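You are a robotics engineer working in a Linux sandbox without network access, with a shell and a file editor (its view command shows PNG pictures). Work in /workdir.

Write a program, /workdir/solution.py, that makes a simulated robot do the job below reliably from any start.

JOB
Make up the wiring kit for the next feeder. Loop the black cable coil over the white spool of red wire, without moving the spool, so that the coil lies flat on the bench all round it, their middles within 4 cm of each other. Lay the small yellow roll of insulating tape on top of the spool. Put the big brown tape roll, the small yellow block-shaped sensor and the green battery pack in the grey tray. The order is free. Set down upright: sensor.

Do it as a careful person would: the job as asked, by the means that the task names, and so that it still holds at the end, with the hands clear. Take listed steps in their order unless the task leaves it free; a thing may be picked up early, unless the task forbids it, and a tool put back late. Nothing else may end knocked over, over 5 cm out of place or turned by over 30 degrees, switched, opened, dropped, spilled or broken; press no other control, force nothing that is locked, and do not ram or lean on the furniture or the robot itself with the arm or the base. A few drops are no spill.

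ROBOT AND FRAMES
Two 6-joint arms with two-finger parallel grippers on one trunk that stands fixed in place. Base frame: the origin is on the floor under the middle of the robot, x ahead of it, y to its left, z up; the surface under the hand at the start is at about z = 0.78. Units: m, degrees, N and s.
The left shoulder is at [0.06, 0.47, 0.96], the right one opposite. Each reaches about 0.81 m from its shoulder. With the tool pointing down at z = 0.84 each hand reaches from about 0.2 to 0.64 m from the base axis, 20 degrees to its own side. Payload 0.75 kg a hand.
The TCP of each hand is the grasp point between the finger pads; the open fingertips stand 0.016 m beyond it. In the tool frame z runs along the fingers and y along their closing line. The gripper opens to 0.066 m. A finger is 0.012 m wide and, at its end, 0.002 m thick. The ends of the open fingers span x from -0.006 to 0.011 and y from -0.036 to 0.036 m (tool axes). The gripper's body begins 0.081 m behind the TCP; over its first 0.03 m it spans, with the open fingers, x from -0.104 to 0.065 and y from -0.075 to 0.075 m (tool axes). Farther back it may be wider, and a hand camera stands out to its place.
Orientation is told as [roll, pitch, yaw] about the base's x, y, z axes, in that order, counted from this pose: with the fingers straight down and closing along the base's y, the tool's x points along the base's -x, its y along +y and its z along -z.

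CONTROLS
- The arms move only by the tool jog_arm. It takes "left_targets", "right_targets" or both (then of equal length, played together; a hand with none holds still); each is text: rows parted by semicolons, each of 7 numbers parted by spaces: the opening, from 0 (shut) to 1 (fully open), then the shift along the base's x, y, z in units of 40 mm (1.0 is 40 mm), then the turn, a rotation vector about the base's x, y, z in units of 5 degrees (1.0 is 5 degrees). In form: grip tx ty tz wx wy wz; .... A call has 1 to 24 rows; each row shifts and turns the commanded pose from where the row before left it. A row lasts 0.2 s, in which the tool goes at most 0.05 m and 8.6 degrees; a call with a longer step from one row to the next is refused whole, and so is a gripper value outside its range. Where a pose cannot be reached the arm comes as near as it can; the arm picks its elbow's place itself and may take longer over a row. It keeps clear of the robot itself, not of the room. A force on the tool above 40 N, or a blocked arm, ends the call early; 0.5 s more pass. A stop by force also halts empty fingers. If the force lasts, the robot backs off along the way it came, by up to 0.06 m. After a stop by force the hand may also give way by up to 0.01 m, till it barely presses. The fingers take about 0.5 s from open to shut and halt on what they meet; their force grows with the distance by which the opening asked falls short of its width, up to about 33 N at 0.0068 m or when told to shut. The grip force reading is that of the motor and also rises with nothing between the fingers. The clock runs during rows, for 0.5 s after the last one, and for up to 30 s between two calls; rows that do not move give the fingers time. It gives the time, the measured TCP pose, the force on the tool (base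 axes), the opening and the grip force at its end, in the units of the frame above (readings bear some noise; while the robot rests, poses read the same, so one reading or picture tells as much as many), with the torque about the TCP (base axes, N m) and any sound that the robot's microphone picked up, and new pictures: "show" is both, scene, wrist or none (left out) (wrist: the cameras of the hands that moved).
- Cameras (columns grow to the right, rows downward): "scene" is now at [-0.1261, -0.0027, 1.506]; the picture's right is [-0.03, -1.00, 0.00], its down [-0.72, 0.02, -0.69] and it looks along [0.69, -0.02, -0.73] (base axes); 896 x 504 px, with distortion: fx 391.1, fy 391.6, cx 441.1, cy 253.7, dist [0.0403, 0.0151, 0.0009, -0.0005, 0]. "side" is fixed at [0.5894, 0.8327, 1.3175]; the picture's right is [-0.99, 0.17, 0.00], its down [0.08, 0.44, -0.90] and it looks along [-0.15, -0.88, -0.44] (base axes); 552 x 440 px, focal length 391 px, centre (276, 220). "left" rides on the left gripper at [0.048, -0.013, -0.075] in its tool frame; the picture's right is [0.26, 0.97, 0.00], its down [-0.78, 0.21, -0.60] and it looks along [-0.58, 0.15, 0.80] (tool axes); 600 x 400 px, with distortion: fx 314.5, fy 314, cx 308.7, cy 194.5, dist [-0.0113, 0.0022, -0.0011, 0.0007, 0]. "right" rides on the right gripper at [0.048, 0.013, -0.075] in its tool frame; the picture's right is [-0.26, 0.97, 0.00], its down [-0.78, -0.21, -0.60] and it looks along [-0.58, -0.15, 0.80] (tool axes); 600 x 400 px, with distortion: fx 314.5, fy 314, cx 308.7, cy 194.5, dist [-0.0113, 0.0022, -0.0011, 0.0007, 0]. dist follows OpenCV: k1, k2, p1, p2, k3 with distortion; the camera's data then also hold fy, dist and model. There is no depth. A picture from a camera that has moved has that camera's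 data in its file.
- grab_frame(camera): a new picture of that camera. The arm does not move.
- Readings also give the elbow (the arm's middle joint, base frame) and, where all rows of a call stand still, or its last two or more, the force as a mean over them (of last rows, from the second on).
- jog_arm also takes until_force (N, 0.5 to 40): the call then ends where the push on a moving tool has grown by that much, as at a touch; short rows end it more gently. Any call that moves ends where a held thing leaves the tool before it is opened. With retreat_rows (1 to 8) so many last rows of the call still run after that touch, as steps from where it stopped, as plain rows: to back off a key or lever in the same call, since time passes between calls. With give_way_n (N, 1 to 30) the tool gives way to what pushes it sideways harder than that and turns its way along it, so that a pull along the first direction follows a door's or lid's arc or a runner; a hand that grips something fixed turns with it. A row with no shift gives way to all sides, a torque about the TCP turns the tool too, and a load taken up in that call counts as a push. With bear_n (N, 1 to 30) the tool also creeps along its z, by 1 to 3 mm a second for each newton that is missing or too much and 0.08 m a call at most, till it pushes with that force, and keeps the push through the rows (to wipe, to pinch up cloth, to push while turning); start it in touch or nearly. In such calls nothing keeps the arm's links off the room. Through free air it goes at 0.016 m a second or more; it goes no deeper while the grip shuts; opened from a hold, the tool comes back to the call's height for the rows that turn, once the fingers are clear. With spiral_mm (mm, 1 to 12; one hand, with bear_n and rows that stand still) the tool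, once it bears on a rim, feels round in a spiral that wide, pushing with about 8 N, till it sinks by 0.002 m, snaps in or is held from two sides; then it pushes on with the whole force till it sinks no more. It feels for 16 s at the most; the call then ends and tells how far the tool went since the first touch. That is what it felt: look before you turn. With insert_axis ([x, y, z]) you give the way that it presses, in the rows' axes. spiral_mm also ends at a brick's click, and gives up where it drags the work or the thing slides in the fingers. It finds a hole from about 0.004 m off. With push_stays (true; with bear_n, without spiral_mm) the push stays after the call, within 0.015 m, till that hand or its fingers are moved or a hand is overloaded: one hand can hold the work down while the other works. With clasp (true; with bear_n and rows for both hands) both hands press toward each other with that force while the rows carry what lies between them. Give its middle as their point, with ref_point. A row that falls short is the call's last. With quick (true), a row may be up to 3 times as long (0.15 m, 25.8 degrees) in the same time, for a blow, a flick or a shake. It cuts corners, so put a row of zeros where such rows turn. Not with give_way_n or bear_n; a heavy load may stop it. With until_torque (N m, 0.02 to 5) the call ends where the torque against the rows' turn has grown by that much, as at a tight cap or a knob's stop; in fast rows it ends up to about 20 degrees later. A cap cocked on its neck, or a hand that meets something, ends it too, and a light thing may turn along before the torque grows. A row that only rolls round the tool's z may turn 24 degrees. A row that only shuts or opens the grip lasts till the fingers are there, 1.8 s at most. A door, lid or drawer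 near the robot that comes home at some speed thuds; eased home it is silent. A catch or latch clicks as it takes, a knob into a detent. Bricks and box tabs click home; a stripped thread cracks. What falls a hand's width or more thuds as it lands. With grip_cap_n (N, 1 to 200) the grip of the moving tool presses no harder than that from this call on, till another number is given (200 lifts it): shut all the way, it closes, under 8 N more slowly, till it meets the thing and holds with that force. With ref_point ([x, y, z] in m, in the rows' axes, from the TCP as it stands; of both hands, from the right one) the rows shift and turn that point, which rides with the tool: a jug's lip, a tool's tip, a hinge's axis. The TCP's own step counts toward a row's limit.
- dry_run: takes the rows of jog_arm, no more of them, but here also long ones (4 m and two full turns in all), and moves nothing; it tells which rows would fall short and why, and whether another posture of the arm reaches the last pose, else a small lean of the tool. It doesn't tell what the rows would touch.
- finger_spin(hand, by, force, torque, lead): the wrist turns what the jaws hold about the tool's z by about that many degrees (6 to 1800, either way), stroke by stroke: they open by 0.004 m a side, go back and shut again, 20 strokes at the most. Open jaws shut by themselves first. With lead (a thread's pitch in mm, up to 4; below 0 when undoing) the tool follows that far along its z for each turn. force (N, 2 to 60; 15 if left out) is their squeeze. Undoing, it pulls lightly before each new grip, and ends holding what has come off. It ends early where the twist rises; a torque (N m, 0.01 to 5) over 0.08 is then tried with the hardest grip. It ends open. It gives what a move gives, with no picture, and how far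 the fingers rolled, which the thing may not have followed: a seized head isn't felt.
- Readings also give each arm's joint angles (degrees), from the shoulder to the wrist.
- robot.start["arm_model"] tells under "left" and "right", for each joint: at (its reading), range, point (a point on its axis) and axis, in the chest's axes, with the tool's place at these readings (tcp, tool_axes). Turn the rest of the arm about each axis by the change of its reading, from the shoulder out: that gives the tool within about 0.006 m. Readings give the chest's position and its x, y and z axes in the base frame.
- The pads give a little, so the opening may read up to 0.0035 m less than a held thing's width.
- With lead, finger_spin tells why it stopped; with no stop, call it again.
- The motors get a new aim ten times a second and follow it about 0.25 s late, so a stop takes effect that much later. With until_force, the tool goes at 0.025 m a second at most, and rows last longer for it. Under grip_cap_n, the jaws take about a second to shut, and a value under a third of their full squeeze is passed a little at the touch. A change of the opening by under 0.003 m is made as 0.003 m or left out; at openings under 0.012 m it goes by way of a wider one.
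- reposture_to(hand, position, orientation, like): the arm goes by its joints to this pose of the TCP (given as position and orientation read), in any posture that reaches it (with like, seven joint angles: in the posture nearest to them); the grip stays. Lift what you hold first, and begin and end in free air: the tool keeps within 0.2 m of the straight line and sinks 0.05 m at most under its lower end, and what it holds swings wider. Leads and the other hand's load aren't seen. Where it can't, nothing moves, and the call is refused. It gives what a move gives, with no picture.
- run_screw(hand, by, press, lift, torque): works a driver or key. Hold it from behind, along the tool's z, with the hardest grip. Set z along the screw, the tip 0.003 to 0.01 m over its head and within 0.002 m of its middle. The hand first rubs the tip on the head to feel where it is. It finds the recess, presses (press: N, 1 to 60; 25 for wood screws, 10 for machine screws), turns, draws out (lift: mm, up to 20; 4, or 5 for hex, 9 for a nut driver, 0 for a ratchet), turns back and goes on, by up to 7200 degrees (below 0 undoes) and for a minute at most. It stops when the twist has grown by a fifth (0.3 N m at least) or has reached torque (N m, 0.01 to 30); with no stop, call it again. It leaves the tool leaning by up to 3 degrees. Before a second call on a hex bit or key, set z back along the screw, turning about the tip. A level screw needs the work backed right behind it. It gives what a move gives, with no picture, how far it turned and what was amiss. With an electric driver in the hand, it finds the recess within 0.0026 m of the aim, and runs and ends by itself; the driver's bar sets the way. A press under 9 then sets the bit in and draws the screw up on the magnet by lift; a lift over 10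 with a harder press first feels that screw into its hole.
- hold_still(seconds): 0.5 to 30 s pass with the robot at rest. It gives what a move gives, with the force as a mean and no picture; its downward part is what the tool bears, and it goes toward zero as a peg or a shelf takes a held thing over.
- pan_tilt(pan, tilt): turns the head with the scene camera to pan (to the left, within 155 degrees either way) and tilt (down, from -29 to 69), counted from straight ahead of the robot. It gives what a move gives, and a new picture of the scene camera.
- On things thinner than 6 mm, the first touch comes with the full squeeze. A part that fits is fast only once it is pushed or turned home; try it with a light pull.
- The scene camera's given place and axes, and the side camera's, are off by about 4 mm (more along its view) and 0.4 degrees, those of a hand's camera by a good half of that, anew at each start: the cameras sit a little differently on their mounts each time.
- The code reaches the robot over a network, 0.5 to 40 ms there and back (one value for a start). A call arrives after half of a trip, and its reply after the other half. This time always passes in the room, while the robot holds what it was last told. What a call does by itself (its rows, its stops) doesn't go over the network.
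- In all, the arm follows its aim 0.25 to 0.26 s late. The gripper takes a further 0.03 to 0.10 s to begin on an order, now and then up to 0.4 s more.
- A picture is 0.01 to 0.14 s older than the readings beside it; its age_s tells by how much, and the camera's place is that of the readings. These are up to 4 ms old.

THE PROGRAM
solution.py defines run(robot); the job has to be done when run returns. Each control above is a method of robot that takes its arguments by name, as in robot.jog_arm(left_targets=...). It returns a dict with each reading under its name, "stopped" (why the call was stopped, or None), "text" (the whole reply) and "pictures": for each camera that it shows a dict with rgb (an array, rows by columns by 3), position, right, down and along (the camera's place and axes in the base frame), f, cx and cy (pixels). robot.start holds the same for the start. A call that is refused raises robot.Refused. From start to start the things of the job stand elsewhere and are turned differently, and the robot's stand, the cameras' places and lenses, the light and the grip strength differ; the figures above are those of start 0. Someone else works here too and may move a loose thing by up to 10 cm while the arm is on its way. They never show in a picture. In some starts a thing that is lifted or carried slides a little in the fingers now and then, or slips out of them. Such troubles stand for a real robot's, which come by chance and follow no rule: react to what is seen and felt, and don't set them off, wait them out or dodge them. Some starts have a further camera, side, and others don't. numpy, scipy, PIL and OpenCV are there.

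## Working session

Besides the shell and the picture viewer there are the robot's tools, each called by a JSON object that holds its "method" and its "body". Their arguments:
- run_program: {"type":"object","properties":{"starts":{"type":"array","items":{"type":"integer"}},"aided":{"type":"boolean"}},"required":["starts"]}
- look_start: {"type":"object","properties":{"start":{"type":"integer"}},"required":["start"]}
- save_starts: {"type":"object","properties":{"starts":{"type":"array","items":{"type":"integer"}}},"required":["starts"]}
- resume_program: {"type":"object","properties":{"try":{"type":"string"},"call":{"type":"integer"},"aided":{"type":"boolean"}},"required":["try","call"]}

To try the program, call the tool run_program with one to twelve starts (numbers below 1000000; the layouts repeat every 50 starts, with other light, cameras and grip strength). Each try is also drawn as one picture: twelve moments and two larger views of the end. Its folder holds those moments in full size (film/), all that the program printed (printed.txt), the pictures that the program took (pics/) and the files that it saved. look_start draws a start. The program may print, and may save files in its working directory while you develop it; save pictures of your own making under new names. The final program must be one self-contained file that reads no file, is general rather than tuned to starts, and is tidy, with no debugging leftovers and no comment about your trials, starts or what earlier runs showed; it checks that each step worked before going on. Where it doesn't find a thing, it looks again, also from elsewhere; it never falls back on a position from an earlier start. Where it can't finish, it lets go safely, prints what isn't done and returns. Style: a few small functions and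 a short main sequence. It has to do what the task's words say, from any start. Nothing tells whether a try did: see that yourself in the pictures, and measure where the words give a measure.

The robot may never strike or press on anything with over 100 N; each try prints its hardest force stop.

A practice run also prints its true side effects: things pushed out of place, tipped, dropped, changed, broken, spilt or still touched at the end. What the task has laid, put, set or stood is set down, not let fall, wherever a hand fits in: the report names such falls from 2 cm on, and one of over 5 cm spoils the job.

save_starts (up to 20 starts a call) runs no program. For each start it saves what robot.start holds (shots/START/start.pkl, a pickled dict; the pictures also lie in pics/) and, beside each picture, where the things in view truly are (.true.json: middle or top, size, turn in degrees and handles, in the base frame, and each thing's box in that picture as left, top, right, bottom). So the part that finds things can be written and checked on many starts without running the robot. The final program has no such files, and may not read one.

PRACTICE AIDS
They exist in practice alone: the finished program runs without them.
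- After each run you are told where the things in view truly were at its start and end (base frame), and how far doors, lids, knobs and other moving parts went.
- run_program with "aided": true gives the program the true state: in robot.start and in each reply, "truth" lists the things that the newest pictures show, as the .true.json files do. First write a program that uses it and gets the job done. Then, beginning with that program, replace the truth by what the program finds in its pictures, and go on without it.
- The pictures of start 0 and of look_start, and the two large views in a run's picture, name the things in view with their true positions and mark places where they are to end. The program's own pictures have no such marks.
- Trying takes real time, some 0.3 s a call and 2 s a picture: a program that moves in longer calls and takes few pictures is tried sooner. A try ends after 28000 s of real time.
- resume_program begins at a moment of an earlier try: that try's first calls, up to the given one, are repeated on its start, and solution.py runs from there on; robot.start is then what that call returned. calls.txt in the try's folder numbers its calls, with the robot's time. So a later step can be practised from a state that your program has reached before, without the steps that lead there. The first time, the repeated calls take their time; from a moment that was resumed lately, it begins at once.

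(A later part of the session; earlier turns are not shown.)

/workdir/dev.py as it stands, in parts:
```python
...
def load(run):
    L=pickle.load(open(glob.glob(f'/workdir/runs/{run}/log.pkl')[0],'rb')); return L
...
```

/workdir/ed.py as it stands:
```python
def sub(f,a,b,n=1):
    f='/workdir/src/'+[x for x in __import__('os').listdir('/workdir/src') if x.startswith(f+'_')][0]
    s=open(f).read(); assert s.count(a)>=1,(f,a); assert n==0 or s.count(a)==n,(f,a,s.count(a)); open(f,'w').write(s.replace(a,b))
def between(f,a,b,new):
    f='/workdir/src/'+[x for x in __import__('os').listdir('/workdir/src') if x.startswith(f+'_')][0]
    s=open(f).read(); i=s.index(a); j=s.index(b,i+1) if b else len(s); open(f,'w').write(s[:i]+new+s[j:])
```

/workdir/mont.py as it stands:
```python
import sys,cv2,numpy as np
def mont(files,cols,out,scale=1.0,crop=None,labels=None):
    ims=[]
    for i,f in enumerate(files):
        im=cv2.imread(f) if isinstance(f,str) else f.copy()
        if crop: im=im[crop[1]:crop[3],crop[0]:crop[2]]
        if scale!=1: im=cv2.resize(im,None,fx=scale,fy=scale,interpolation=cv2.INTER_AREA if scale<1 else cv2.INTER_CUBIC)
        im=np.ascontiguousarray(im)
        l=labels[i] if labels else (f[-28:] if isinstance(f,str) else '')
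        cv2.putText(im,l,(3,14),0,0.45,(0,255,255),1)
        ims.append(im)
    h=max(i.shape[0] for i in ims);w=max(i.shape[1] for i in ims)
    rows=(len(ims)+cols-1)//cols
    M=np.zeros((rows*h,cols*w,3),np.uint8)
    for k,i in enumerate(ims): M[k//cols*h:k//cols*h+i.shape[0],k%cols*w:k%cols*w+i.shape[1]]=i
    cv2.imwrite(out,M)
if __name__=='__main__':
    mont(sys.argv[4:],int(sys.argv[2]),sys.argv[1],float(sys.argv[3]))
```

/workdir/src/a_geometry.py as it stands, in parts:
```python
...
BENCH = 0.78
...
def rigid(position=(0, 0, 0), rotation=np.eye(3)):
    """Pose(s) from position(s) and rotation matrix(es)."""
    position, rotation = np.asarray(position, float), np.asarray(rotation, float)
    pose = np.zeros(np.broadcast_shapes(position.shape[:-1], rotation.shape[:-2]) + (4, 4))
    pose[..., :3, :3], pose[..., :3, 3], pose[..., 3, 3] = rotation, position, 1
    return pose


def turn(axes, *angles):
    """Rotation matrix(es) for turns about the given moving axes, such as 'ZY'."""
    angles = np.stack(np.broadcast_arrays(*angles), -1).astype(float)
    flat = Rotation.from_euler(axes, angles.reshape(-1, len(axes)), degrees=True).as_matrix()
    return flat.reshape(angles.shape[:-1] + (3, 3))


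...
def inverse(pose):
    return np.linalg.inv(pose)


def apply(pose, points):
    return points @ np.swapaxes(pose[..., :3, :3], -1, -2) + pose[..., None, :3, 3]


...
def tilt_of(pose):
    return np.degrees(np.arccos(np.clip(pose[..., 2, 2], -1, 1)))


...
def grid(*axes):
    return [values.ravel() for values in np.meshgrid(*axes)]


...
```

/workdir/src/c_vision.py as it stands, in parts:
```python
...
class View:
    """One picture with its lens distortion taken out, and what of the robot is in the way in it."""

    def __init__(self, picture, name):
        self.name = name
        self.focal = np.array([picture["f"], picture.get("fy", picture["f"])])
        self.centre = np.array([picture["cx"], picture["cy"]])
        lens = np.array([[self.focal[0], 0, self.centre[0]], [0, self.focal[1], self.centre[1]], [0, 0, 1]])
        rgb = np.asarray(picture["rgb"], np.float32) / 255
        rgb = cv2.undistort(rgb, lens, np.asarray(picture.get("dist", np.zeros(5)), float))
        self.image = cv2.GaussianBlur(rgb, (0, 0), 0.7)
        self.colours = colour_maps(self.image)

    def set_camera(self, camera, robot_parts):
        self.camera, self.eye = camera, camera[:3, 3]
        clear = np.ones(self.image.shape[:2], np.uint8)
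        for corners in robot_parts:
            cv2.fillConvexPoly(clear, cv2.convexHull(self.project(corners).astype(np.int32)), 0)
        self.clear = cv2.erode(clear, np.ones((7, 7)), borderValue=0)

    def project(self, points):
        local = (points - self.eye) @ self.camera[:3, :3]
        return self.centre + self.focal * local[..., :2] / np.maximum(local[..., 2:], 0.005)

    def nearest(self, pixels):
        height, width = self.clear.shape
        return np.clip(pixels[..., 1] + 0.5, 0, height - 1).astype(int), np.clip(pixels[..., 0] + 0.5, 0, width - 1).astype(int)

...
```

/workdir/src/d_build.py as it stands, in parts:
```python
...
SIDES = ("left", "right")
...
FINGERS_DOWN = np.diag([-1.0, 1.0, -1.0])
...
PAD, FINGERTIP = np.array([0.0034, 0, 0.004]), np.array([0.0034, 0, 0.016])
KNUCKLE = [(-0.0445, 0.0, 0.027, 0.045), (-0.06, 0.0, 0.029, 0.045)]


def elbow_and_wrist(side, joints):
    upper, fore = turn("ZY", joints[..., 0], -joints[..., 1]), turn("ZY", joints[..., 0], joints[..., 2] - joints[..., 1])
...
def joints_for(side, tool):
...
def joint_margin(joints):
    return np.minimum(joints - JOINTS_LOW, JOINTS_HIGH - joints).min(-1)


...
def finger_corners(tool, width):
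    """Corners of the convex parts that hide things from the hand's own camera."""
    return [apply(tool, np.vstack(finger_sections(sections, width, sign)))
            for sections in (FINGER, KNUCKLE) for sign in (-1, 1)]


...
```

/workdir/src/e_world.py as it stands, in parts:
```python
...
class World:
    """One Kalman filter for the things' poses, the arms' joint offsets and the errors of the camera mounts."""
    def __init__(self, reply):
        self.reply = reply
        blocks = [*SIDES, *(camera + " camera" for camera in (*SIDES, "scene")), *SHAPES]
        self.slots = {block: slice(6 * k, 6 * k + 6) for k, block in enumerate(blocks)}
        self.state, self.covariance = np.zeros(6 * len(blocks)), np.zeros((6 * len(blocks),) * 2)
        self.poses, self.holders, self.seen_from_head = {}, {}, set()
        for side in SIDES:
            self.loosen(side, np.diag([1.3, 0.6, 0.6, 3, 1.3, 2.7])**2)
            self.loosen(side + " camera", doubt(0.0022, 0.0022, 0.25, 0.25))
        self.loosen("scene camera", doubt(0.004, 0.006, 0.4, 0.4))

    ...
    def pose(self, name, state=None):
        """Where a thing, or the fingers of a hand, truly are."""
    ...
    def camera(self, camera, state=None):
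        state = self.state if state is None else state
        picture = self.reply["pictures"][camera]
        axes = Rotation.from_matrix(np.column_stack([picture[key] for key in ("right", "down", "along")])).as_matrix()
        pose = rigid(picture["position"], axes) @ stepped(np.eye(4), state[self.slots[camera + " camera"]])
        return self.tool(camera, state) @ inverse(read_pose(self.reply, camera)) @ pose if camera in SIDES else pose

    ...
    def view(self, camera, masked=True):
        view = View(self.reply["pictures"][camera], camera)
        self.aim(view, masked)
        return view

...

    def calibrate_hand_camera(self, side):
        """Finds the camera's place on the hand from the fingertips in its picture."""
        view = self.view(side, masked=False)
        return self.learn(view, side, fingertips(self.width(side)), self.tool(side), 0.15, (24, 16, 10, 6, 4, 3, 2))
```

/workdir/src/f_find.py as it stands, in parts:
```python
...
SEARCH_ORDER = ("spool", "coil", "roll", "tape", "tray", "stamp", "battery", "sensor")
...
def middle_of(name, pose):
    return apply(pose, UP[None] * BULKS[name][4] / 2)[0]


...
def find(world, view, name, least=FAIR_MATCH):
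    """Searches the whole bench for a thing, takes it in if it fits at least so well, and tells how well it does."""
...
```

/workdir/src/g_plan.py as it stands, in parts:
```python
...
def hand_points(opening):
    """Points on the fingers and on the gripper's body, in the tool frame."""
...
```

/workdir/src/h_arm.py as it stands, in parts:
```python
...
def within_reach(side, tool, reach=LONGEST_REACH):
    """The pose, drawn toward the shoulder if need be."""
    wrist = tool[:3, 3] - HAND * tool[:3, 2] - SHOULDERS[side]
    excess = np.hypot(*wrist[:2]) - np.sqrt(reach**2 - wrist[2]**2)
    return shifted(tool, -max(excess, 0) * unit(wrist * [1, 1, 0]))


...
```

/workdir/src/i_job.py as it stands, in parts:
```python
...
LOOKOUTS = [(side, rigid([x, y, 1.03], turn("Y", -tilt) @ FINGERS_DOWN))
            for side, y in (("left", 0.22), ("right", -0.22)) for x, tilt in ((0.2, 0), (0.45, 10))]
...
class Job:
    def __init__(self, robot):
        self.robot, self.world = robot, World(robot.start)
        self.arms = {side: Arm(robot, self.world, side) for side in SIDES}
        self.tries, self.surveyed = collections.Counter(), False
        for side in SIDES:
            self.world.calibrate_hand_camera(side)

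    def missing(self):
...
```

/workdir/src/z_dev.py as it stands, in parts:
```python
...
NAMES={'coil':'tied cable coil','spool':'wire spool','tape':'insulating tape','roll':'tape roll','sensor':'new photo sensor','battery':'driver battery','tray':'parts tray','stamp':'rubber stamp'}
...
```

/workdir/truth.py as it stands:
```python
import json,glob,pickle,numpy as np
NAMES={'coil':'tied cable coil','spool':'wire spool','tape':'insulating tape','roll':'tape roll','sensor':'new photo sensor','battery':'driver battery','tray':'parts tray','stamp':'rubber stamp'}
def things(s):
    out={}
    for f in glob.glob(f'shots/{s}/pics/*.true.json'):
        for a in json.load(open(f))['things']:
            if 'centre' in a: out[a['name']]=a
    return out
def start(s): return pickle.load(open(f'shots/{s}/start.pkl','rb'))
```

View /workdir/runs/026_start65/film.png

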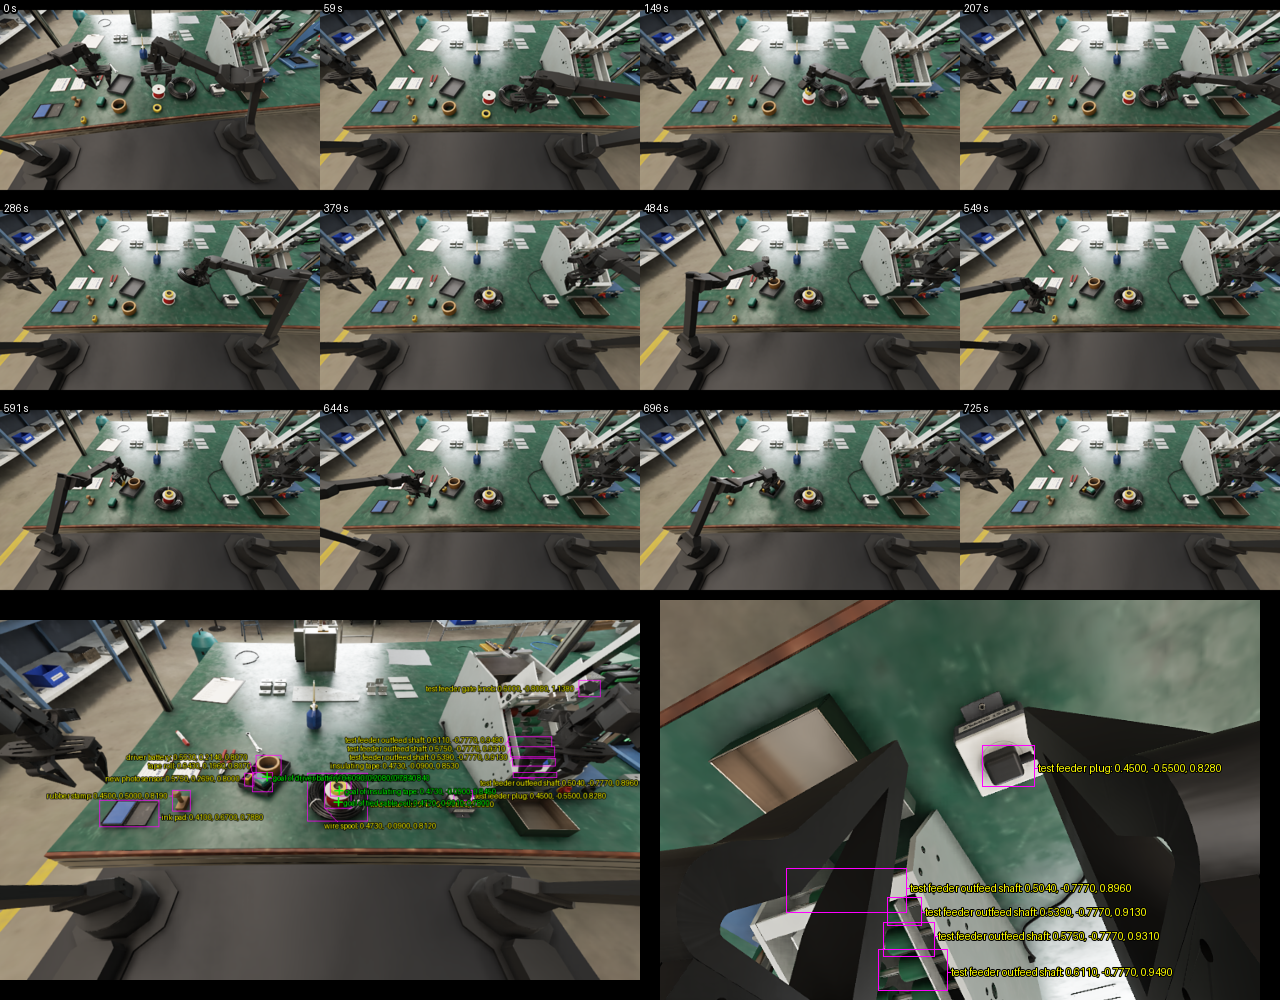

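```bash
cd /workdir; cat dev.py | head -60; python3 - <<'E'
import cv2,numpy as np,glob
d='runs/026_start65/pics/'
s=cv2.imread(d+'004_scene.png'); print(sorted(glob.glob(d+'*.png'))[:16])
a=cv2.resize(s[230:350,200:380],(720,480),interpolation=cv2.INTER_CUBIC)
l=[cv2.resize(cv2.imread(f),(480,320)) for f in sorted(glob.glob(d+'*_left.png'))[1:3]+sorted(glob.glob(d+'*_right.png'))[1:2]]
top=np.zeros((480,1440,3),'uint8'); top[:,:720]=a; top[:405,720:]=cv2.resize(s,(720,405))
cv2.imwrite('v/a.png',np.vstack([top,np.hstack(l)]))
E
```

```text
import glob,pickle,json,time,cv2,numpy as np
exec(''.join(open(f).read() for f in sorted(glob.glob('/workdir/src/[a-y]_*.py'))))
from truth import *
from mont import mont
def tpose(a): return standing(a['centre'][0],a['centre'][1],a['foot_top_z'][0],a['yaw'])
def draw(view,items,size=300,others=(),crop=True,gamma=.8):
    """items: list of (shape,pose,colour)"""
    px=np.vstack([view.project(apply(p,s.corners)) for s,p,_ in items]).clip([0,0],view.clear.shape[::-1])
    c=(px.min(0)+px.max(0))/2; h=np.ptp(px,axis=0).max()*.6+4
    k=size/2/h; W=(size,size)
    if not crop: k=size/view.clear.shape[1]; W=(size,int(view.clear.shape[0]*k)); o=np.zeros(2)
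    else: o=size/2-k*c
    M=np.array([[k,0,o[0]],[0,k,o[1]]])
    im=view.image[:,:,::-1].clip(0,1)**gamma; im=im.copy(); im[view.clear==0]+=np.float32([.15,0,.15])
    im=(cv2.warpAffine(im,M,W,flags=cv2.INTER_CUBIC).clip(0,1)*255).astype('uint8')
    for s,p,col in items:
        ol=Outline(view,s,p,others)
        for q in ol.pixels: cv2.circle(im,tuple(((q*k+o)*8).clip(-1e5,1e5).astype(int)),8,col,-1,cv2.LINE_AA,3)
    return im
def load(run):
    L=pickle.load(open(glob.glob(f'/workdir/runs/{run}/log.pkl')[0],'rb')); return L
def world_at(L,i,k=1):
    import copy
    d=copy.deepcopy(L[i][k]); w=World.__new__(World); w.__dict__=d
    for p in d['reply'].get('pictures',{}).values():
        if p['rgb'].ndim<3: p['rgb']=cv2.imdecode(p['rgb'],1)
    return w
def pic(w,cam,g=.6): return ((w.reply['pictures'][cam]['rgb'][:,:,::-1]/255)**g*255).astype('uint8')
['runs/026_start65/pics/000_left.png', 'runs/026_start65/pics/000_right.png', 'runs/026_start65/pics/000_scene.png', 'runs/026_start65/pics/000_side.png', 'runs/026_start65/pics/004_scene.png', 'runs/026_start65/pics/008_left.png', 'runs/026_start65/pics/008_scene.png', 'runs/026_start65/pics/012_left.png', 'runs/026_start65/pics/012_scene.png', 'runs/026_start65/pics/017_right.png', 'runs/026_start65/pics/017_scene.png', 'runs/026_start65/pics/023_right.png', 'runs/026_start65/pics/023_scene.png', 'runs/026_start65/pics/026_right.png', 'runs/026_start65/pics/026_scene.png', 'runs/026_start65/pics/030_right.png']
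```

View /workdir/v/a.png

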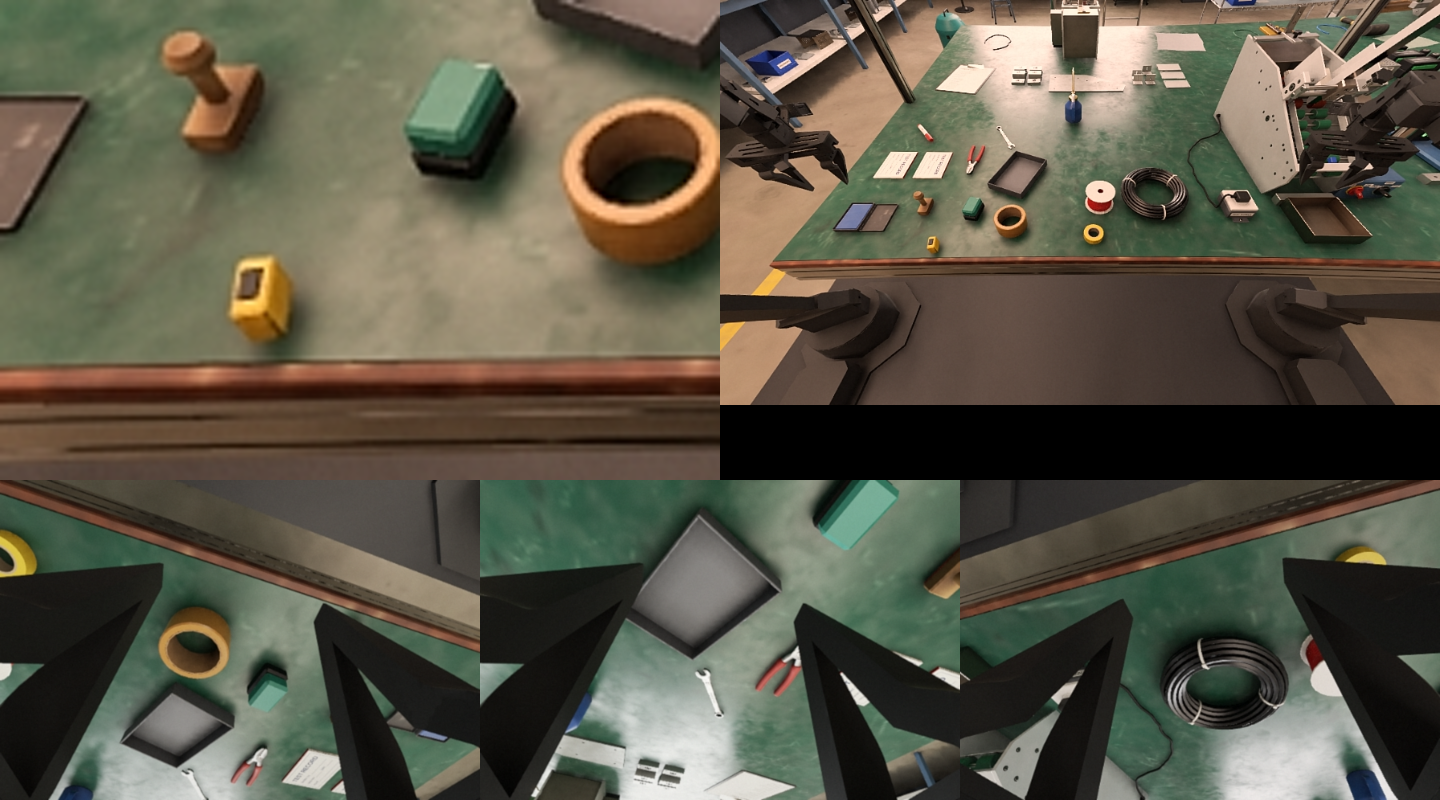

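```bash
cd /workdir; cat t21.py | head -50; echo ------; cat t29.py | head -40; echo -----; cat truth.py; ls shots | wc -l; ls shots | tr '\n' ' '; ls runs | sed 's/.*start//' | sort -n | uniq | tr '\n' ' '
```

```text
from dev import *
import sys,os
from multiprocessing import Pool
exec(os.environ.get('X',''))
def one(s):
    w=World(start(s)); T=things(s); v=w.view('scene'); out={}
    for n in SEARCH_ORDER:
        q=find(w,v,n); a=T.get(NAMES[n])
        out[n]=(q,(np.linalg.norm(middle_of(n,w.pose(n))[:2]-a['centre'][:2]) if a else 0) if n in w.poses else 9,tilt_of(w.pose(n)) if n in w.poses else 0)
    return out
t=time.time()
with Pool(2) as P: R=P.map(one,range(40))
for n in SEARCH_ORDER: print(n,np.percentile([r[n][0] for r in R],[0,10,50]).round(2),[(s,np.round(r[n],2).tolist()) for s,r in enumerate(R) if r[n][1]>.02 or r[n][2]>5])
print((time.time()-t)/20)
------
from p1 import *
from multiprocessing import Pool
def one(s):
    rng=np.random.default_rng(s); w=layout_of(s%40)
    if 'tray' not in w: return ''
    if tray_trouble(w,w['tray'])>1.5: w['tray']=plan_move(w,'tray',tray_shift_goals(w)).goal
    w['tape']=shifted(w['spool'],UP*SPOOL_HEIGHT); w['coil']=w['spool']; w['roll']=w['tray']@roll_berth(w['tray'])
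    intray=s%4==0
    for _ in range(200):
        k=rng.choice(5,p=[.33,.33,.12,.12,.1]); R=turn('Z',rng.uniform(0,360))@turn('XY',[90,-90,0,0,180][k],[0,0,90,-90,0][k])
        c=(w['tray']@standing(*rng.uniform(-1,1,2)*[.08,.05],0))[:2,3] if intray else w['sensor'][:2,3]+rng.normal(size=2)*.04
        p=centred('sensor',set_on('sensor',rigid(rotation=R),BENCH+TRAY_FLOOR*intray),c)
        if c[0]>.2 and clearance(obstacles_for(w,'sensor'),apply(p,SHAPES['sensor'].points))>.003: break
    w['sensor']=p; out=[]
    for i in range(5):
        p=best_route(w,'sensor',plan_move); out.append(desc('',p))
        if p.goal is None: break
        w['sensor']=set_on('sensor',p.goal,BENCH+TRAY_FLOOR*(apart(p.goal,w['tray'])<.1))
        if is_in_place(w,'sensor'): break
    return f"{s}{'T'*intray} k{k} {'OK' if is_in_place(w,'sensor') else 'FAIL '+str(c.round(2))}"+''.join(out)
with Pool(2) as P: R=[r for r in P.map(one,range(40)) if r]
print(sum('OK' in r for r in R),len(R)); print(' | '.join(R))
-----
import json,glob,pickle,numpy as np
NAMES={'coil':'tied cable coil','spool':'wire spool','tape':'insulating tape','roll':'tape roll','sensor':'new photo sensor','battery':'driver battery','tray':'parts tray','stamp':'rubber stamp'}
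def things(s):
    out={}
    for f in glob.glob(f'shots/{s}/pics/*.true.json'):
        for a in json.load(open(f))['things']:
            if 'centre' in a: out[a['name']]=a
    return out
def start(s): return pickle.load(open(f'shots/{s}/start.pkl','rb'))
40
0 1 10 11 12 13 14 15 16 17 18 19 2 20 21 22 23 24 25 26 27 28 29 3 30 31 32 33 34 35 36 37 38 39 4 5 6 7 8 9 0 1 2 3 4 5 6 7 8 9 10 11 12 13 14 15 16 17 18 19 20 21 22 23 24 25 26 27 28 29 30 31 32 33 34 35 36 37 38 39 50 51 52 53 54 55 56 57 58 59 60 61 62 63 64 65 66 67 68 69 70 71 72 
```

{"method": "save_starts", "body": {"starts": [55,65,73,74,75,76,77,78,79,80,81,82,83,84,85,86,87,88,89,100]}}

```text
shots/55: start.pkl, pics/000_scene.true.json, pics/000_right.true.json, pics/000_left.true.json, pics/000_side.true.json
shots/65: start.pkl, pics/000_scene.true.json, pics/000_right.true.json, pics/000_left.true.json, pics/000_side.true.json
shots/73: start.pkl, pics/000_scene.true.json, pics/000_right.true.json, pics/000_left.true.json, pics/000_side.true.json
shots/74: start.pkl, pics/000_scene.true.json, pics/000_right.true.json, pics/000_left.true.json, pics/000_side.true.json
shots/75: start.pkl, pics/000_scene.true.json, pics/000_right.true.json, pics/000_left.true.json, pics/000_side.true.json
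shots/76: start.pkl, pics/000_scene.true.json, pics/000_right.true.json, pics/000_left.true.json, pics/000_side.true.json
shots/77: start.pkl, pics/000_scene.true.json, pics/000_right.true.json, pics/000_left.true.json, pics/000_side.true.json
shots/78: start.pkl, pics/000_scene.true.json, pics/000_right.true.json, pics/000_left.true.json, pics/000_side.true.json
shots/79: start.pkl, pics/000_scene.true.json, pics/000_right.true.json, pics/000_left.true.json, pics/000_side.true.json
shots/80: start.pkl, pics/000_scene.true.json, pics/000_right.true.json, pics/000_left.true.json, pics/000_side.true.json
shots/81: start.pkl, pics/000_scene.true.json, pics/000_right.true.json, pics/000_left.true.json, pics/000_side.true.json
shots/82: start.pkl, pics/000_scene.true.json, pics/000_right.true.json, pics/000_left.true.json, pics/000_side.true.json
shots/83: start.pkl, pics/000_scene.true.json, pics/000_right.true.json, pics/000_left.true.json, pics/000_side.true.json
shots/84: start.pkl, pics/000_scene.true.json, pics/000_right.true.json, pics/000_left.true.json, pics/000_side.true.json
shots/85: start.pkl, pics/000_scene.true.json, pics/000_right.true.json, pics/000_left.true.json, pics/000_side.true.json
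shots/86: start.pkl, pics/000_scene.true.json, pics/000_right.true.json, pics/000_left.true.json, pics/000_side.true.json
shots/87: start.pkl, pics/000_scene.true.json, pics/000_right.true.json, pics/000_left.true.json, pics/000_side.true.json
shots/88: start.pkl, pics/000_scene.true.json, pics/000_right.true.json, pics/000_left.true.json, pics/000_side.true.json
shots/89: start.pkl, pics/000_scene.true.json, pics/000_right.true.json, pics/000_left.true.json, pics/000_side.true.json
shots/100: start.pkl, pics/000_scene.true.json, pics/000_right.true.json, pics/000_left.true.json, pics/000_side.true.json
```

{"method": "save_starts", "body": {"starts": [101,102,103,104,105,106,107,108,109,110,111,112,113,114,115,116,117,118,119,120]}}

```text
shots/101: start.pkl, pics/000_scene.true.json, pics/000_right.true.json, pics/000_left.true.json, pics/000_side.true.json
shots/102: start.pkl, pics/000_scene.true.json, pics/000_right.true.json, pics/000_left.true.json, pics/000_side.true.json
shots/103: start.pkl, pics/000_scene.true.json, pics/000_right.true.json, pics/000_left.true.json, pics/000_side.true.json
shots/104: start.pkl, pics/000_scene.true.json, pics/000_right.true.json, pics/000_left.true.json, pics/000_side.true.json
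shots/105: start.pkl, pics/000_scene.true.json, pics/000_right.true.json, pics/000_left.true.json, pics/000_side.true.json
shots/106: start.pkl, pics/000_scene.true.json, pics/000_right.true.json, pics/000_left.true.json, pics/000_side.true.json
shots/107: start.pkl, pics/000_scene.true.json, pics/000_right.true.json, pics/000_left.true.json, pics/000_side.true.json
shots/108: start.pkl, pics/000_scene.true.json, pics/000_right.true.json, pics/000_left.true.json, pics/000_side.true.json
shots/109: start.pkl, pics/000_scene.true.json, pics/000_right.true.json, pics/000_left.true.json, pics/000_side.true.json
shots/110: start.pkl, pics/000_scene.true.json, pics/000_right.true.json, pics/000_left.true.json, pics/000_side.true.json
shots/111: start.pkl, pics/000_scene.true.json, pics/000_right.true.json, pics/000_left.true.json, pics/000_side.true.json
shots/112: start.pkl, pics/000_scene.true.json, pics/000_right.true.json, pics/000_left.true.json, pics/000_side.true.json
shots/113: start.pkl, pics/000_scene.true.json, pics/000_right.true.json, pics/000_left.true.json, pics/000_side.true.json
shots/114: start.pkl, pics/000_scene.true.json, pics/000_right.true.json, pics/000_left.true.json, pics/000_side.true.json
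shots/115: start.pkl, pics/000_scene.true.json, pics/000_right.true.json, pics/000_left.true.json, pics/000_side.true.json
shots/116: start.pkl, pics/000_scene.true.json, pics/000_right.true.json, pics/000_left.true.json, pics/000_side.true.json
shots/117: start.pkl, pics/000_scene.true.json, pics/000_right.true.json, pics/000_left.true.json, pics/000_side.true.json
shots/118: start.pkl, pics/000_scene.true.json, pics/000_right.true.json, pics/000_left.true.json, pics/000_side.true.json
shots/119: start.pkl, pics/000_scene.true.json, pics/000_right.true.json, pics/000_left.true.json, pics/000_side.true.json
shots/120: start.pkl, pics/000_scene.true.json, pics/000_right.true.json, pics/000_left.true.json, pics/000_side.true.json
```

```bash
cd /workdir; export OMP_NUM_THREADS=1; cat > w1.py <<'E'
from dev import *
import os
S=sorted(int(s) for s in os.listdir('shots'))
rows=[]
for s in S:
    r=start(s); w=World(r); row=[s]
    for cam in ('scene','left','right'):
        v=w.view(cam); im=v.image; 
        if cam=='scene':
            px=v.project(np.array([[x,y,.78] for x in np.linspace(.05,.15,8) for y in np.linspace(-.2,.2,12)])); ref=np.median(im[v.nearest(px)],0)
        else:
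            m=cv2.erode((v.clear==0).astype('uint8'),np.ones((25,25)))>0; m[:8]=m[-8:]=0; m[:,:8]=m[:,-8:]=0; ref=im[m].mean(0)
        f=im.reshape(-1,3); lum=f.mean(1); ok=(f.max(1)<.97); thr=np.percentile(lum[ok],97); br=np.median(f[ok&(lum>thr)],0)
        row+=[ref[0]/ref[1],ref[2]/ref[1],ref[1],br[0]/br[1],br[2]/br[1],br[1]]
    rows.append(row)
A=np.array(rows); np.set_printoptions(linewidth=200,suppress=True,precision=2)
print(np.percentile(A[:,1:],[0,10,50,90,100],axis=0)); print(A[np.isin(A[:,0],[55,65])])
for k in range(3): print(np.corrcoef(A[:,1+6*k],A[:,4+6*k])[0,1],np.corrcoef(A[:,2+6*k],A[:,5+6*k])[0,1])
print(np.corrcoef(A[:,[1,7,13]].T))
E
python3 w1.py
```

```text
[[0.97 0.87 0.21 0.93 0.91 0.69 0.84 0.83 0.1  0.86 0.91 0.66 0.86 0.8  0.11 0.91 0.92 0.73]
 [1.   0.91 0.24 0.97 0.96 0.78 0.9  0.85 0.12 0.95 0.97 0.76 0.9  0.85 0.13 0.97 0.95 0.82]
 [1.05 0.96 0.27 0.99 0.98 0.85 0.96 0.89 0.15 0.99 0.99 0.85 0.96 0.9  0.15 1.01 0.98 0.88]
 [1.09 1.01 0.31 1.03 1.01 0.91 1.   0.94 0.18 1.02 1.01 0.92 1.   0.95 0.19 1.03 1.01 0.92]
 [1.25 1.04 0.37 1.14 1.02 0.92 1.08 0.99 0.21 1.06 1.04 0.93 1.11 0.98 0.22 1.06 1.03 0.94]]
[[55.    1.14  0.91  0.28  1.03  0.96  0.84  0.98  0.9   0.19  0.97  0.98  0.9   0.9   0.96  0.2   0.91  1.03  0.88]
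 [65.    1.25  0.87  0.25  1.14  0.91  0.78  0.96  0.87  0.14  0.99  0.98  0.78  1.01  0.91  0.15  1.03  0.98  0.83]]
0.8077910336755163 0.7279391671237094
0.7353856979243102 0.6299581403941622
0.5998555399543819 0.8331890465991606
[[1.   0.17 0.28]
 [0.17 1.   0.01]
 [0.28 0.01 1.  ]]
```

```bash
cd /workdir; export OMP_NUM_THREADS=1; cat > w2.py <<'E'
from dev import *
import os,collections
S=sorted(int(s) for s in os.listdir('shots'))
D=collections.defaultdict(list)
for s in S:
    r=start(s); w=World(r); T=things(s)
    for cam in ('scene','left','right'):
        v=w.view(cam); im=v.image; 
        if cam=='scene':
            px=v.project(np.array([[x,y,.78] for x in np.linspace(.05,.15,8) for y in np.linspace(-.2,.2,12)])); ref=np.median(im[v.nearest(px)],0)/[1.05,1,.96]
        else:
            m=cv2.erode((v.clear==0).astype('uint8'),np.ones((25,25)))>0; m[:8]=m[-8:]=0; m[:,:8]=m[:,-8:]=0; ref=im[m].mean(0)/[.96,1,.895]
        ref=ref/ref.mean()
        tj=json.load(open(f'shots/{s}/pics/000_{cam}.true.json'))['things']
        for n,(lo,hi) in {'tape':(35,70),'battery':(130,200),'roll':(12,50),'sensor':(30,70)}.items():
            a=[t for t in tj if t['name']==NAMES[n] and 'centre' in t]
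            if not a: continue
            key=[k for k in a[0] if 'box' in k][0]; l,t,rr,b=np.clip(a[0][key],0,9999).astype(int)
            raw=np.asarray(r['pictures'][cam]['rgb'],np.float32)[t:b,l:rr]/255
            if raw.size<60: continue
            h=cv2.cvtColor(raw,cv2.COLOR_RGB2HSV); m=(h[...,0]>lo)&(h[...,0]<hi)&(h[...,1]>.35)&(h[...,2]>.3)
            if m.mean()<.15: continue
            c=np.median(raw[m],0); out=[]
            for cc in (c,c/ref,c/ref**.6): out+=list(cv2.cvtColor(cc[None,None].astype('float32'),cv2.COLOR_RGB2HSV)[0,0,:2])
            D[n,cam=='scene'].append(out)
np.set_printoptions(linewidth=200,suppress=True,precision=2)
for k,A in sorted(D.items()): A=np.array(A); print(k,len(A),'mean',A.mean(0)[:2],'sd',A.std(0),'range',np.ptp(A,axis=0)[::2])
E
python3 w2.py
```

```text
Traceback (most recent call last):
  File "/workdir/w2.py", line 18, in <module>
    key=[k for k in a[0] if 'box' in k][0]; l,t,rr,b=np.clip(a[0][key],0,9999).astype(int)
        ~~~~~~~~~~~~~~~~~~~~~~~~~~~~~~~^^^
IndexError: list index out of range
```

```bash
cd /workdir; export OMP_NUM_THREADS=1; python3 -c "
import json;print(json.load(open('shots/65/pics/000_scene.true.json'))['things'][0])"; sed -i "s/key=\[k for k in a\[0\] if 'box' in k\]\[0\]/key=[k for k in a[0] if isinstance(a[0][k],list) and len(a[0][k])==4][0]/" w2.py; python3 w2.py
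```

```text
{'name': 'tied cable coil', 'centre': [0.503, -0.284, 0.805], 'size': [0.234, 0.234, 0.05], 'yaw': -175.0, 'tilt': 0, 'foot_top_z': [0.78, 0.83], 'box': [469, 187, 551, 250]}Traceback (most recent call last):
  File "/workdir/w2.py", line 18, in <module>
    key=[k for k in a[0] if isinstance(a[0][k],list) and len(a[0][k])==4][0]; l,t,rr,b=np.clip(a[0][key],0,9999).astype(int)
        ~~~~~~~~~~~~~~~~~~~~~~~~~~~~~~~~~~~~~~~~~~~~~~~~~~~~~~~~~~~~~~~~~^^^
IndexError: list index out of range
```

```bash
cd /workdir; export OMP_NUM_THREADS=1; sed -i "s/and 'centre' in t\]/and 'centre' in t and 'box' in t]/" w2.py; python3 w2.py
```

```text
('battery', False) 40 mean [162.73   0.45] sd [3.9  0.06 3.12 0.06 2.33 0.06] range [19.89 11.92 10.23]
('battery', True) 15 mean [163.71   0.41] sd [4.05 0.06 1.75 0.07 1.5  0.06] range [15.1   5.24  6.28]
('roll', False) 112 mean [35.9   0.59] sd [2.72 0.07 3.03 0.07 2.59 0.06] range [13.76 15.14 12.55]
('roll', True) 80 mean [32.36  0.59] sd [2.25 0.05 2.   0.05 1.87 0.05] range [11.    9.08  9.25]
('sensor', False) 54 mean [47.41  0.61] sd [3.3  0.06 3.12 0.07 2.5  0.06] range [16.3  14.   11.36]
('sensor', True) 80 mean [43.65  0.6 ] sd [3.32 0.09 2.96 0.09 2.76 0.09] range [19.27 16.38 14.51]
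('tape', False) 76 mean [50.4   0.65] sd [2.31 0.04 2.45 0.04 1.82 0.04] range [12.65 12.48  9.13]
('tape', True) 80 mean [50.76  0.58] sd [2.29 0.04 2.07 0.04 1.41 0.03] range [17.78 12.12  9.09]
```

```bash
cd /workdir; export OMP_NUM_THREADS=1; cat rp.py; cat > e1.py <<'E'
from ed import *
sub('c','''    """One picture with its lens distortion taken out, and what of the robot is in the way in it."""

    def __init__(self, picture, name):''','''    """One picture with its lens distortion and colour cast taken out, and what of the robot is in the way in it."""

    def __init__(self, picture, name, cast):''')
sub('c','''        rgb = np.asarray(picture["rgb"], np.float32) / 255
''','''        rgb = np.asarray(picture["rgb"], np.float32) / np.float32(255 * cast)
''')
sub('d','''KNUCKLE = [(-0.0445, 0.0, 0.027, 0.045), (-0.06, 0.0, 0.029, 0.045)]
''','''KNUCKLE = [(-0.0445, 0.0, 0.027, 0.045), (-0.06, 0.0, 0.029, 0.045)]
DECK = np.column_stack(grid(np.linspace(0.05, 0.15, 8), np.linspace(-0.2, 0.2, 12), BENCH))
DECK_COLOUR, FINGER_COLOUR = (1.05, 1, 0.96), (0.96, 1, 0.895)
''')
sub('e','''        self.poses, self.holders, self.seen_from_head = {}, {}, set()
''','''        self.poses, self.holders, self.casts, self.seen_from_head = {}, {}, {}, set()
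''')
sub('e','''        view = View(self.reply["pictures"][camera], camera)
''','''        view = View(self.reply["pictures"][camera], camera, self.casts.get(camera, 1))
''')
sub('e','''    def calibrate_hand_camera(self, side):''','''    def calibrate_colours(self, camera):
        """Finds a camera's colour cast from the robot's own grey parts in its picture."""
        view = self.view(camera)
        if camera in SIDES:
            cast = view.image[cv2.erode(1 - view.clear, np.ones((25, 25)), borderValue=0) > 0].mean(0) / FINGER_COLOUR
        else:
            cast = np.median(view.image[view.nearest(view.project(DECK))], 0) / DECK_COLOUR
        self.casts[camera] = np.clip(cast / cast.mean(), 0.8, 1.25)**0.75

    def calibrate_hand_camera(self, side):''')
sub('i','''        for side in SIDES:
            self.world.calibrate_hand_camera(side)
''','''        for camera in ("scene", *SIDES):
            self.world.calibrate_colours(camera)
        for side in SIDES:
            self.world.calibrate_hand_camera(side)
''')
E
python3 e1.py
cat > w3.py <<'E'
from dev import *
import sys,os
from multiprocessing import Pool
exec(os.environ.get('X',''))
S=sorted(int(s) for s in os.listdir('shots'))
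def one(a):
    s,wb=a
    w=World(start(s)); T=things(s)
    if wb: w.calibrate_colours('scene')
    v=w.view('scene'); out={}
    for n in SEARCH_ORDER:
        q=find(w,v,n); a=T.get(NAMES[n])
        out[n]=(q,(np.linalg.norm(middle_of(n,w.pose(n))[:2]-a['centre'][:2]) if a else 0) if n in w.poses else 9,tilt_of(w.pose(n)) if n in w.poses else 0)
    return out
for wb in map(int,sys.argv[1:]):
    with Pool(2) as P: R=P.map(one,[(s,wb) for s in S])
    print('WB',wb)
    for n in SEARCH_ORDER: print(n,np.percentile([r[n][0] for r in R],[0,5,10,50]).round(2),[(s,np.round(r[n],2).tolist()) for s,r in zip(S,R) if r[n][1]>.02 or r[n][2]>5])
E
timeout 570 python3 w3.py 0
```

```text
import dev,sys,os
from dev import *
from multiprocessing import Pool
Q=[0,0,0]
_l=dev.likeliest
def lk(name,ss,*a):
    r=_l(name,ss,*a); Q[:]=r[0].match,r[0].shown,ss[0].match,r[1]; return r
dev.likeliest=lk
def err(w,n):
    a=[t for t in w.reply.get('truth',[]) if t['name']==NAMES[n] and 'centre' in t]
    if not a: return None
    a=a[0]; p=w.pose(n); return np.r_[(apply(p,np.array([[0,0,BULKS[n][4]/2]]))[0]-a['centre'])*1000,0 if n in ROUND else wrapped(yaw_of(p)-a['yaw'],180),tilt_of(p)-a['tilt']].round().astype(int)
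def one(run):
    L=load(run); out=[]; cnt=collections.Counter()
    for i in range(len(L)):
        w=world_at(L,i,0); cams=list(w.reply['pictures']); side=[c for c in cams if c in SIDES]
        if not side or i==0 or L[i][0]['reply']['time']!=L[i][1]['reply']['time']: continue
        for n,h in w.holders.items():
            if h: w.loosen(n,grip_doubt(w.poses[n],.4))
        for cam in ('scene',side[0]):
            v=w.view(cam)
            for n in [n for n in SEARCH_ORDER if n in w.poses]:
                Q[:]=0,0,0,0; e0=err(w,n); r=(track_held if w.holders[n] else track)(w,v,n); e1=err(w,n); cnt[cam[0]+r[0]]+=1
                if r in('gone','moved') or Q[3] or (r=='hidden' and Q[0]): out.append(f"L{i}:{n[:4]}@{cam[0]}{'*'*bool(w.holders[n])}:{r}{'!'*int(Q[3])} {Q[0]:.2f}/{Q[1]:.1f}({Q[2]:.2f})"+(f' {e0}>{e1}' if Q[3] and r!='hidden' else ''))
    return run+' '+str(dict(cnt))+'\n  '+' | '.join(out)
if __name__=='__main__':
    runs=[os.path.basename(d) for a in sys.argv[1:] for d in sorted(glob.glob(f'runs/{a}*'))]
    with Pool(2) as P:
        for l in P.imap(one,runs): print(l)
WB 0
spool [0.15 0.21 0.34 0.62] [(4, [0.3, 9.0, 0.0]), (7, [0.23, 9.0, 0.0]), (8, [0.18, 9.0, 0.0]), (16, [0.3, 9.0, 0.0]), (26, [0.17, 9.0, 0.0]), (83, [0.21, 9.0, 0.0]), (89, [0.21, 9.0, 0.0]), (104, [0.15, 9.0, 0.0]), (116, [0.35, 9.0, 0.0])]
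coil [0.51 0.62 0.67 0.73] []
roll [0.57 0.67 0.68 0.78] []
tape [0.58 0.63 0.65 0.7 ] []
tray [0.29 0.45 0.48 0.55] [(14, [0.29, 9.0, 0.0]), (102, [0.42, 0.04, 0.0]), (109, [0.45, 0.08, 0.0]), (116, [0.33, 9.0, 0.0])]
stamp [0.55 0.71 0.73 0.79] [(83, [0.84, 0.02, 0.01])]
battery [0.29 0.45 0.47 0.58] [(55, [0.34, 9.0, 0.0]), (83, [0.29, 9.0, 0.0])]
sensor [0.37 0.51 0.54 0.64] []
```

```bash
cd /workdir; export OMP_NUM_THREADS=1; timeout 570 python3 w3.py 1
```

```text
(no output)
```

```bash
cd /workdir; export OMP_NUM_THREADS=1; ps aux | grep w3 | head; time python3 - <<'E'
from dev import *
w=World(start(65)); 
for c in ('scene','left','right'): w.calibrate_colours(c)
print(w.casts)
v=w.view('scene'); print(v.image.dtype)
t=time.time()
for n in SEARCH_ORDER: print(n,round(find(w,v,n),2),round(time.time()-t,1))
E
```

```text
agent     8871  0.0  0.0   4320  2680 ?        S    23:27   0:00 grep w3
{'scene': array([1.11024704, 0.97662645, 0.90966837]), 'left': array([1.00503585, 1.00741717, 0.98750752]), 'right': array([1.01885537, 0.98447248, 0.99657086])}
float32
spool 0.66 0.4
coil 0.82 0.8
roll 0.84 1.3
tape 0.75 1.8
tray 0.53 4.4
stamp 0.83 5.9
battery 0.63 9.8
sensor 0.76 11.3
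real	0m12.192s
user	0m12.020s
sys	0m0.109s
```

```bash
cd /workdir; export OMP_NUM_THREADS=1; python3 w3.py 1 > o.txt 2>&1; cat o.txt
```

```text
WB 1
spool [0.16 0.23 0.36 0.62] [(4, [0.3, 9.0, 0.0]), (7, [0.23, 9.0, 0.0]), (8, [0.18, 9.0, 0.0]), (16, [0.32, 9.0, 0.0]), (26, [0.17, 9.0, 0.0]), (89, [0.2, 9.0, 0.0]), (104, [0.16, 9.0, 0.0]), (116, [0.33, 9.0, 0.0])]
coil [0.54 0.63 0.66 0.72] []
roll [0.67 0.7  0.71 0.78] []
tape [0.58 0.64 0.65 0.7 ] []
tray [0.29 0.46 0.47 0.54] [(14, [0.29, 9.0, 0.0]), (102, [0.38, 0.04, 0.0]), (109, [0.44, 0.08, 0.0]), (116, [0.33, 9.0, 0.0])]
stamp [0.69 0.71 0.74 0.8 ] [(83, [0.82, 0.02, 0.01])]
battery [0.41 0.45 0.47 0.59] []
sensor [0.47 0.54 0.56 0.66] []
```

```bash
cd /workdir; export OMP_NUM_THREADS=1; cat > w4.py <<'E'
from dev import *
w=World(start(0)); 
def cover(L):
    xs,ys=np.arange(.7,.19,-.04),np.arange(.6,-.61,-.03); C=np.zeros((len(xs),len(ys)),int)
    for side,tool in L:
        v=w.view(side); cam=tool@inverse(w.tool(side))@v.camera; v.set_camera(cam,finger_corners(tool,.066))
        print(side,tool[:3,3],joint_margin(joints_for(side,tool)).round(),end='; ')
        for i,x in enumerate(xs):
            for j,y in enumerate(ys):
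                p=np.array([[x+a,y+b,.8] for a in(-.015,.015) for b in (-.015,.015)]); C[i,j]+=v.clear[v.nearest(v.project(p))].all()
    print()
    for x,r in zip(xs,C): print(f'{x:.2f}',''.join(str(c) if c else '.' for c in r))
cover(LOOKOUTS)
cover([(side, rigid([x, y*s, 1.03], turn("Y", -tilt) @ FINGERS_DOWN)) for side, s in (("left", 1), ("right", -1)) for x,y, tilt in ((0.2,.15, 0), (0.45,.22, 10),(.28,.42,0))])
E
python3 w4.py
```

```text
left [0.2  0.22 1.03] 37.0; left [0.45 0.22 1.03] 29.0; right [ 0.2  -0.22  1.03] 37.0; right [ 0.45 -0.22  1.03] 29.0; 
0.70 .111111222222222111....11222222222111111.
0.66 ..1111112222222211.....1122222222111111..
0.62 ...111111222222111.1...111222222111111...
0.58 .1112111122222211.11221.11222222111121111
0.54 ..111222222222222111.1112222222222221111.
0.50 ....1122222222211.......11222222222111...
0.46 .....11222111111.........111111222211....
0.42 .......111111111.........111111111.......
0.38 ........11111111.........11111111........
0.34 .........111111...........111111.........
0.30 .11......111111.....2.....111111......111
0.26 ..11111111111111111121111111111111111111.
0.22 ...1111111111111.........1111111111111...
left [0.2  0.15 1.03] 36.0; left [0.45 0.22 1.03] 29.0; left [0.28 0.42 1.03] 35.0; right [ 0.2  -0.15  1.03] 36.0; right [ 0.45 -0.22  1.03] 29.0; right [ 0.28 -0.42  1.03] 35.0; 
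0.70 11112223333222221111211112222233332221111
0.66 11111222333222221111.11112222233322221111
0.62 11111222232222211112.11111222223222211111
0.58 12222122232222211122232111222223222122222
0.54 11222223332222222221.12222222223332222221
0.50 .111222232222221111...111122222232222211.
0.46 ..11122222111111111...111111111222222111.
0.42 ..1111111.11111111.....11111111.1111111..
0.38 ...111111..1122111.....11112111.1111111..
0.34 111111111112221111.....111122211111111111
0.30 111221111...1111111...12111111.1111122211
0.26 11111111111111111122222111111111111121111
0.22 ......111111111111....11111111111111.....
```

```bash
cd /workdir; export OMP_NUM_THREADS=1; cat >> w4.py <<'E'
side='left'; v=w.view(side); rel=inverse(w.tool(side))@v.camera
X,Y=grid(np.arange(.2,.67,.02),np.arange(-.02,.55,.02)); P=np.array([[[x+a,y+b,.8] for a in(-.018,.018) for b in (-.018,.018)] for x,y in zip(X,Y)])
C=[];M=[]
for x,y,tilt,yaw in itertools.product(np.arange(.2,.51,.05),np.arange(0,.51,.05),(-20,-10,0,10),(0,)):
    tool=rigid([x,y,1.03],turn('ZY',yaw,-tilt)@FINGERS_DOWN)
    if joint_margin(joints_for(side,tool))<20 or np.linalg.norm(within_reach(side,tool,.56)-tool)>1e-6 or apply(tool,hand_points(.066)[1])[:,0].min()<.125: continue
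    v.camera=tool@rel; v.eye=v.camera[:3,3]; M.append(v.clear[v.nearest(v.project(P))].all(1)&(np.linalg.norm(P[:,0]-v.eye,axis=1)<.47)); C.append((round(x,2),round(y,2),tilt,yaw))
M=np.array(M); print(len(M)); rng=np.random.default_rng(0)
for n in (3,4):
    best=(0,)
    for _ in range(30):
        k=list(rng.choice(len(M),n))
        for it in range(3):
            for i in range(n):
                rest=M[[k[j] for j in range(n) if j!=i]].any(0); k[i]=(M|rest).sum(1).argmax()
        best=max(best,(M[k].any(0).mean(),[C[i] for i in k]))
    print(best)
    cover([(side, rigid([x, y*s, 1.03], turn("Y", -tilt) @ FINGERS_DOWN)) for side, s in (("left", 1), ("right", -1)) for x,y,tilt,_ in best[1]])
E
python3 w4.py | tail -31 | sed 's/np.float64//g'
```

```text
167
((0.8548850574712644), [((0.35), (0.4), -10, 0), ((0.2), (0.05), 0, 0), ((0.3), (0.2), -20, 0)])
left [0.35 0.4  1.03] 27.0; left [0.2  0.05 1.03] 26.0; left [0.3  0.2  1.03] 20.0; right [ 0.35 -0.4   1.03] 27.0; right [ 0.2  -0.05  1.03] 26.0; right [ 0.3  -0.2   1.03] 20.0; 
0.70 11111112222111111222222211111122221111111
0.66 11111111222111111222222211111122211111111
0.62 11111111133222222222222222222233111111111
0.58 .1111122222222222222222122222222222111111
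0.54 .111111222122222212222212222222222111111.
0.50 ..1111122212222221122211222222122211111..
0.46 ...11111211122222112221122222111211111...
0.42 ...11111111112221112221112221111111111...
0.38 1..111111.1222321111211112322211111111..1
0.34 11111111112111121111211112111121111111111
0.30 11222211..111123111243111221111..11222211
0.26 1..111112222222333332333333222222211111.1
0.22 ....1111122222211112221111222222211111...
((0.9295977011494253), [((0.35), (0.45), -10, 0), ((0.2), (0.05), 0, 0), ((0.3), (0.25), -20, 0), ((0.35), (0.15), -10, 0)])
left [0.35 0.45 1.03] 27.0; left [0.2  0.05 1.03] 26.0; left [0.3  0.25 1.03] 21.0; left [0.35 0.15 1.03] 22.0; right [ 0.35 -0.45  1.03] 27.0; right [ 0.2  -0.05  1.03] 26.0; right [ 0.3  -0.25  1.03] 21.0; right [ 0.35 -0.15  1.03] 22.0; 
0.70 11111113332222222333233322222223332111111
0.66 11111112322222222332223322222222321111111
0.62 11111112333333332232223223333333311111111
0.58 11112222223333332232223223333332222221111
0.54 11111222112333332222222223333331122211111
0.50 11111122112333322212221222333321122111111
0.46 .111112211123332221222122233321112211111.
0.42 ..1111111111233221122211223321111111112..
0.38 ..1122212122322221224321222232222122211..
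0.34 11111222232222122222222222122223322211111
0.30 12221.22122222221222222211222222222.12222
0.26 .111111233222223332222233332222333111111.
0.22 ..1111111222211111122211111122222111111..
```

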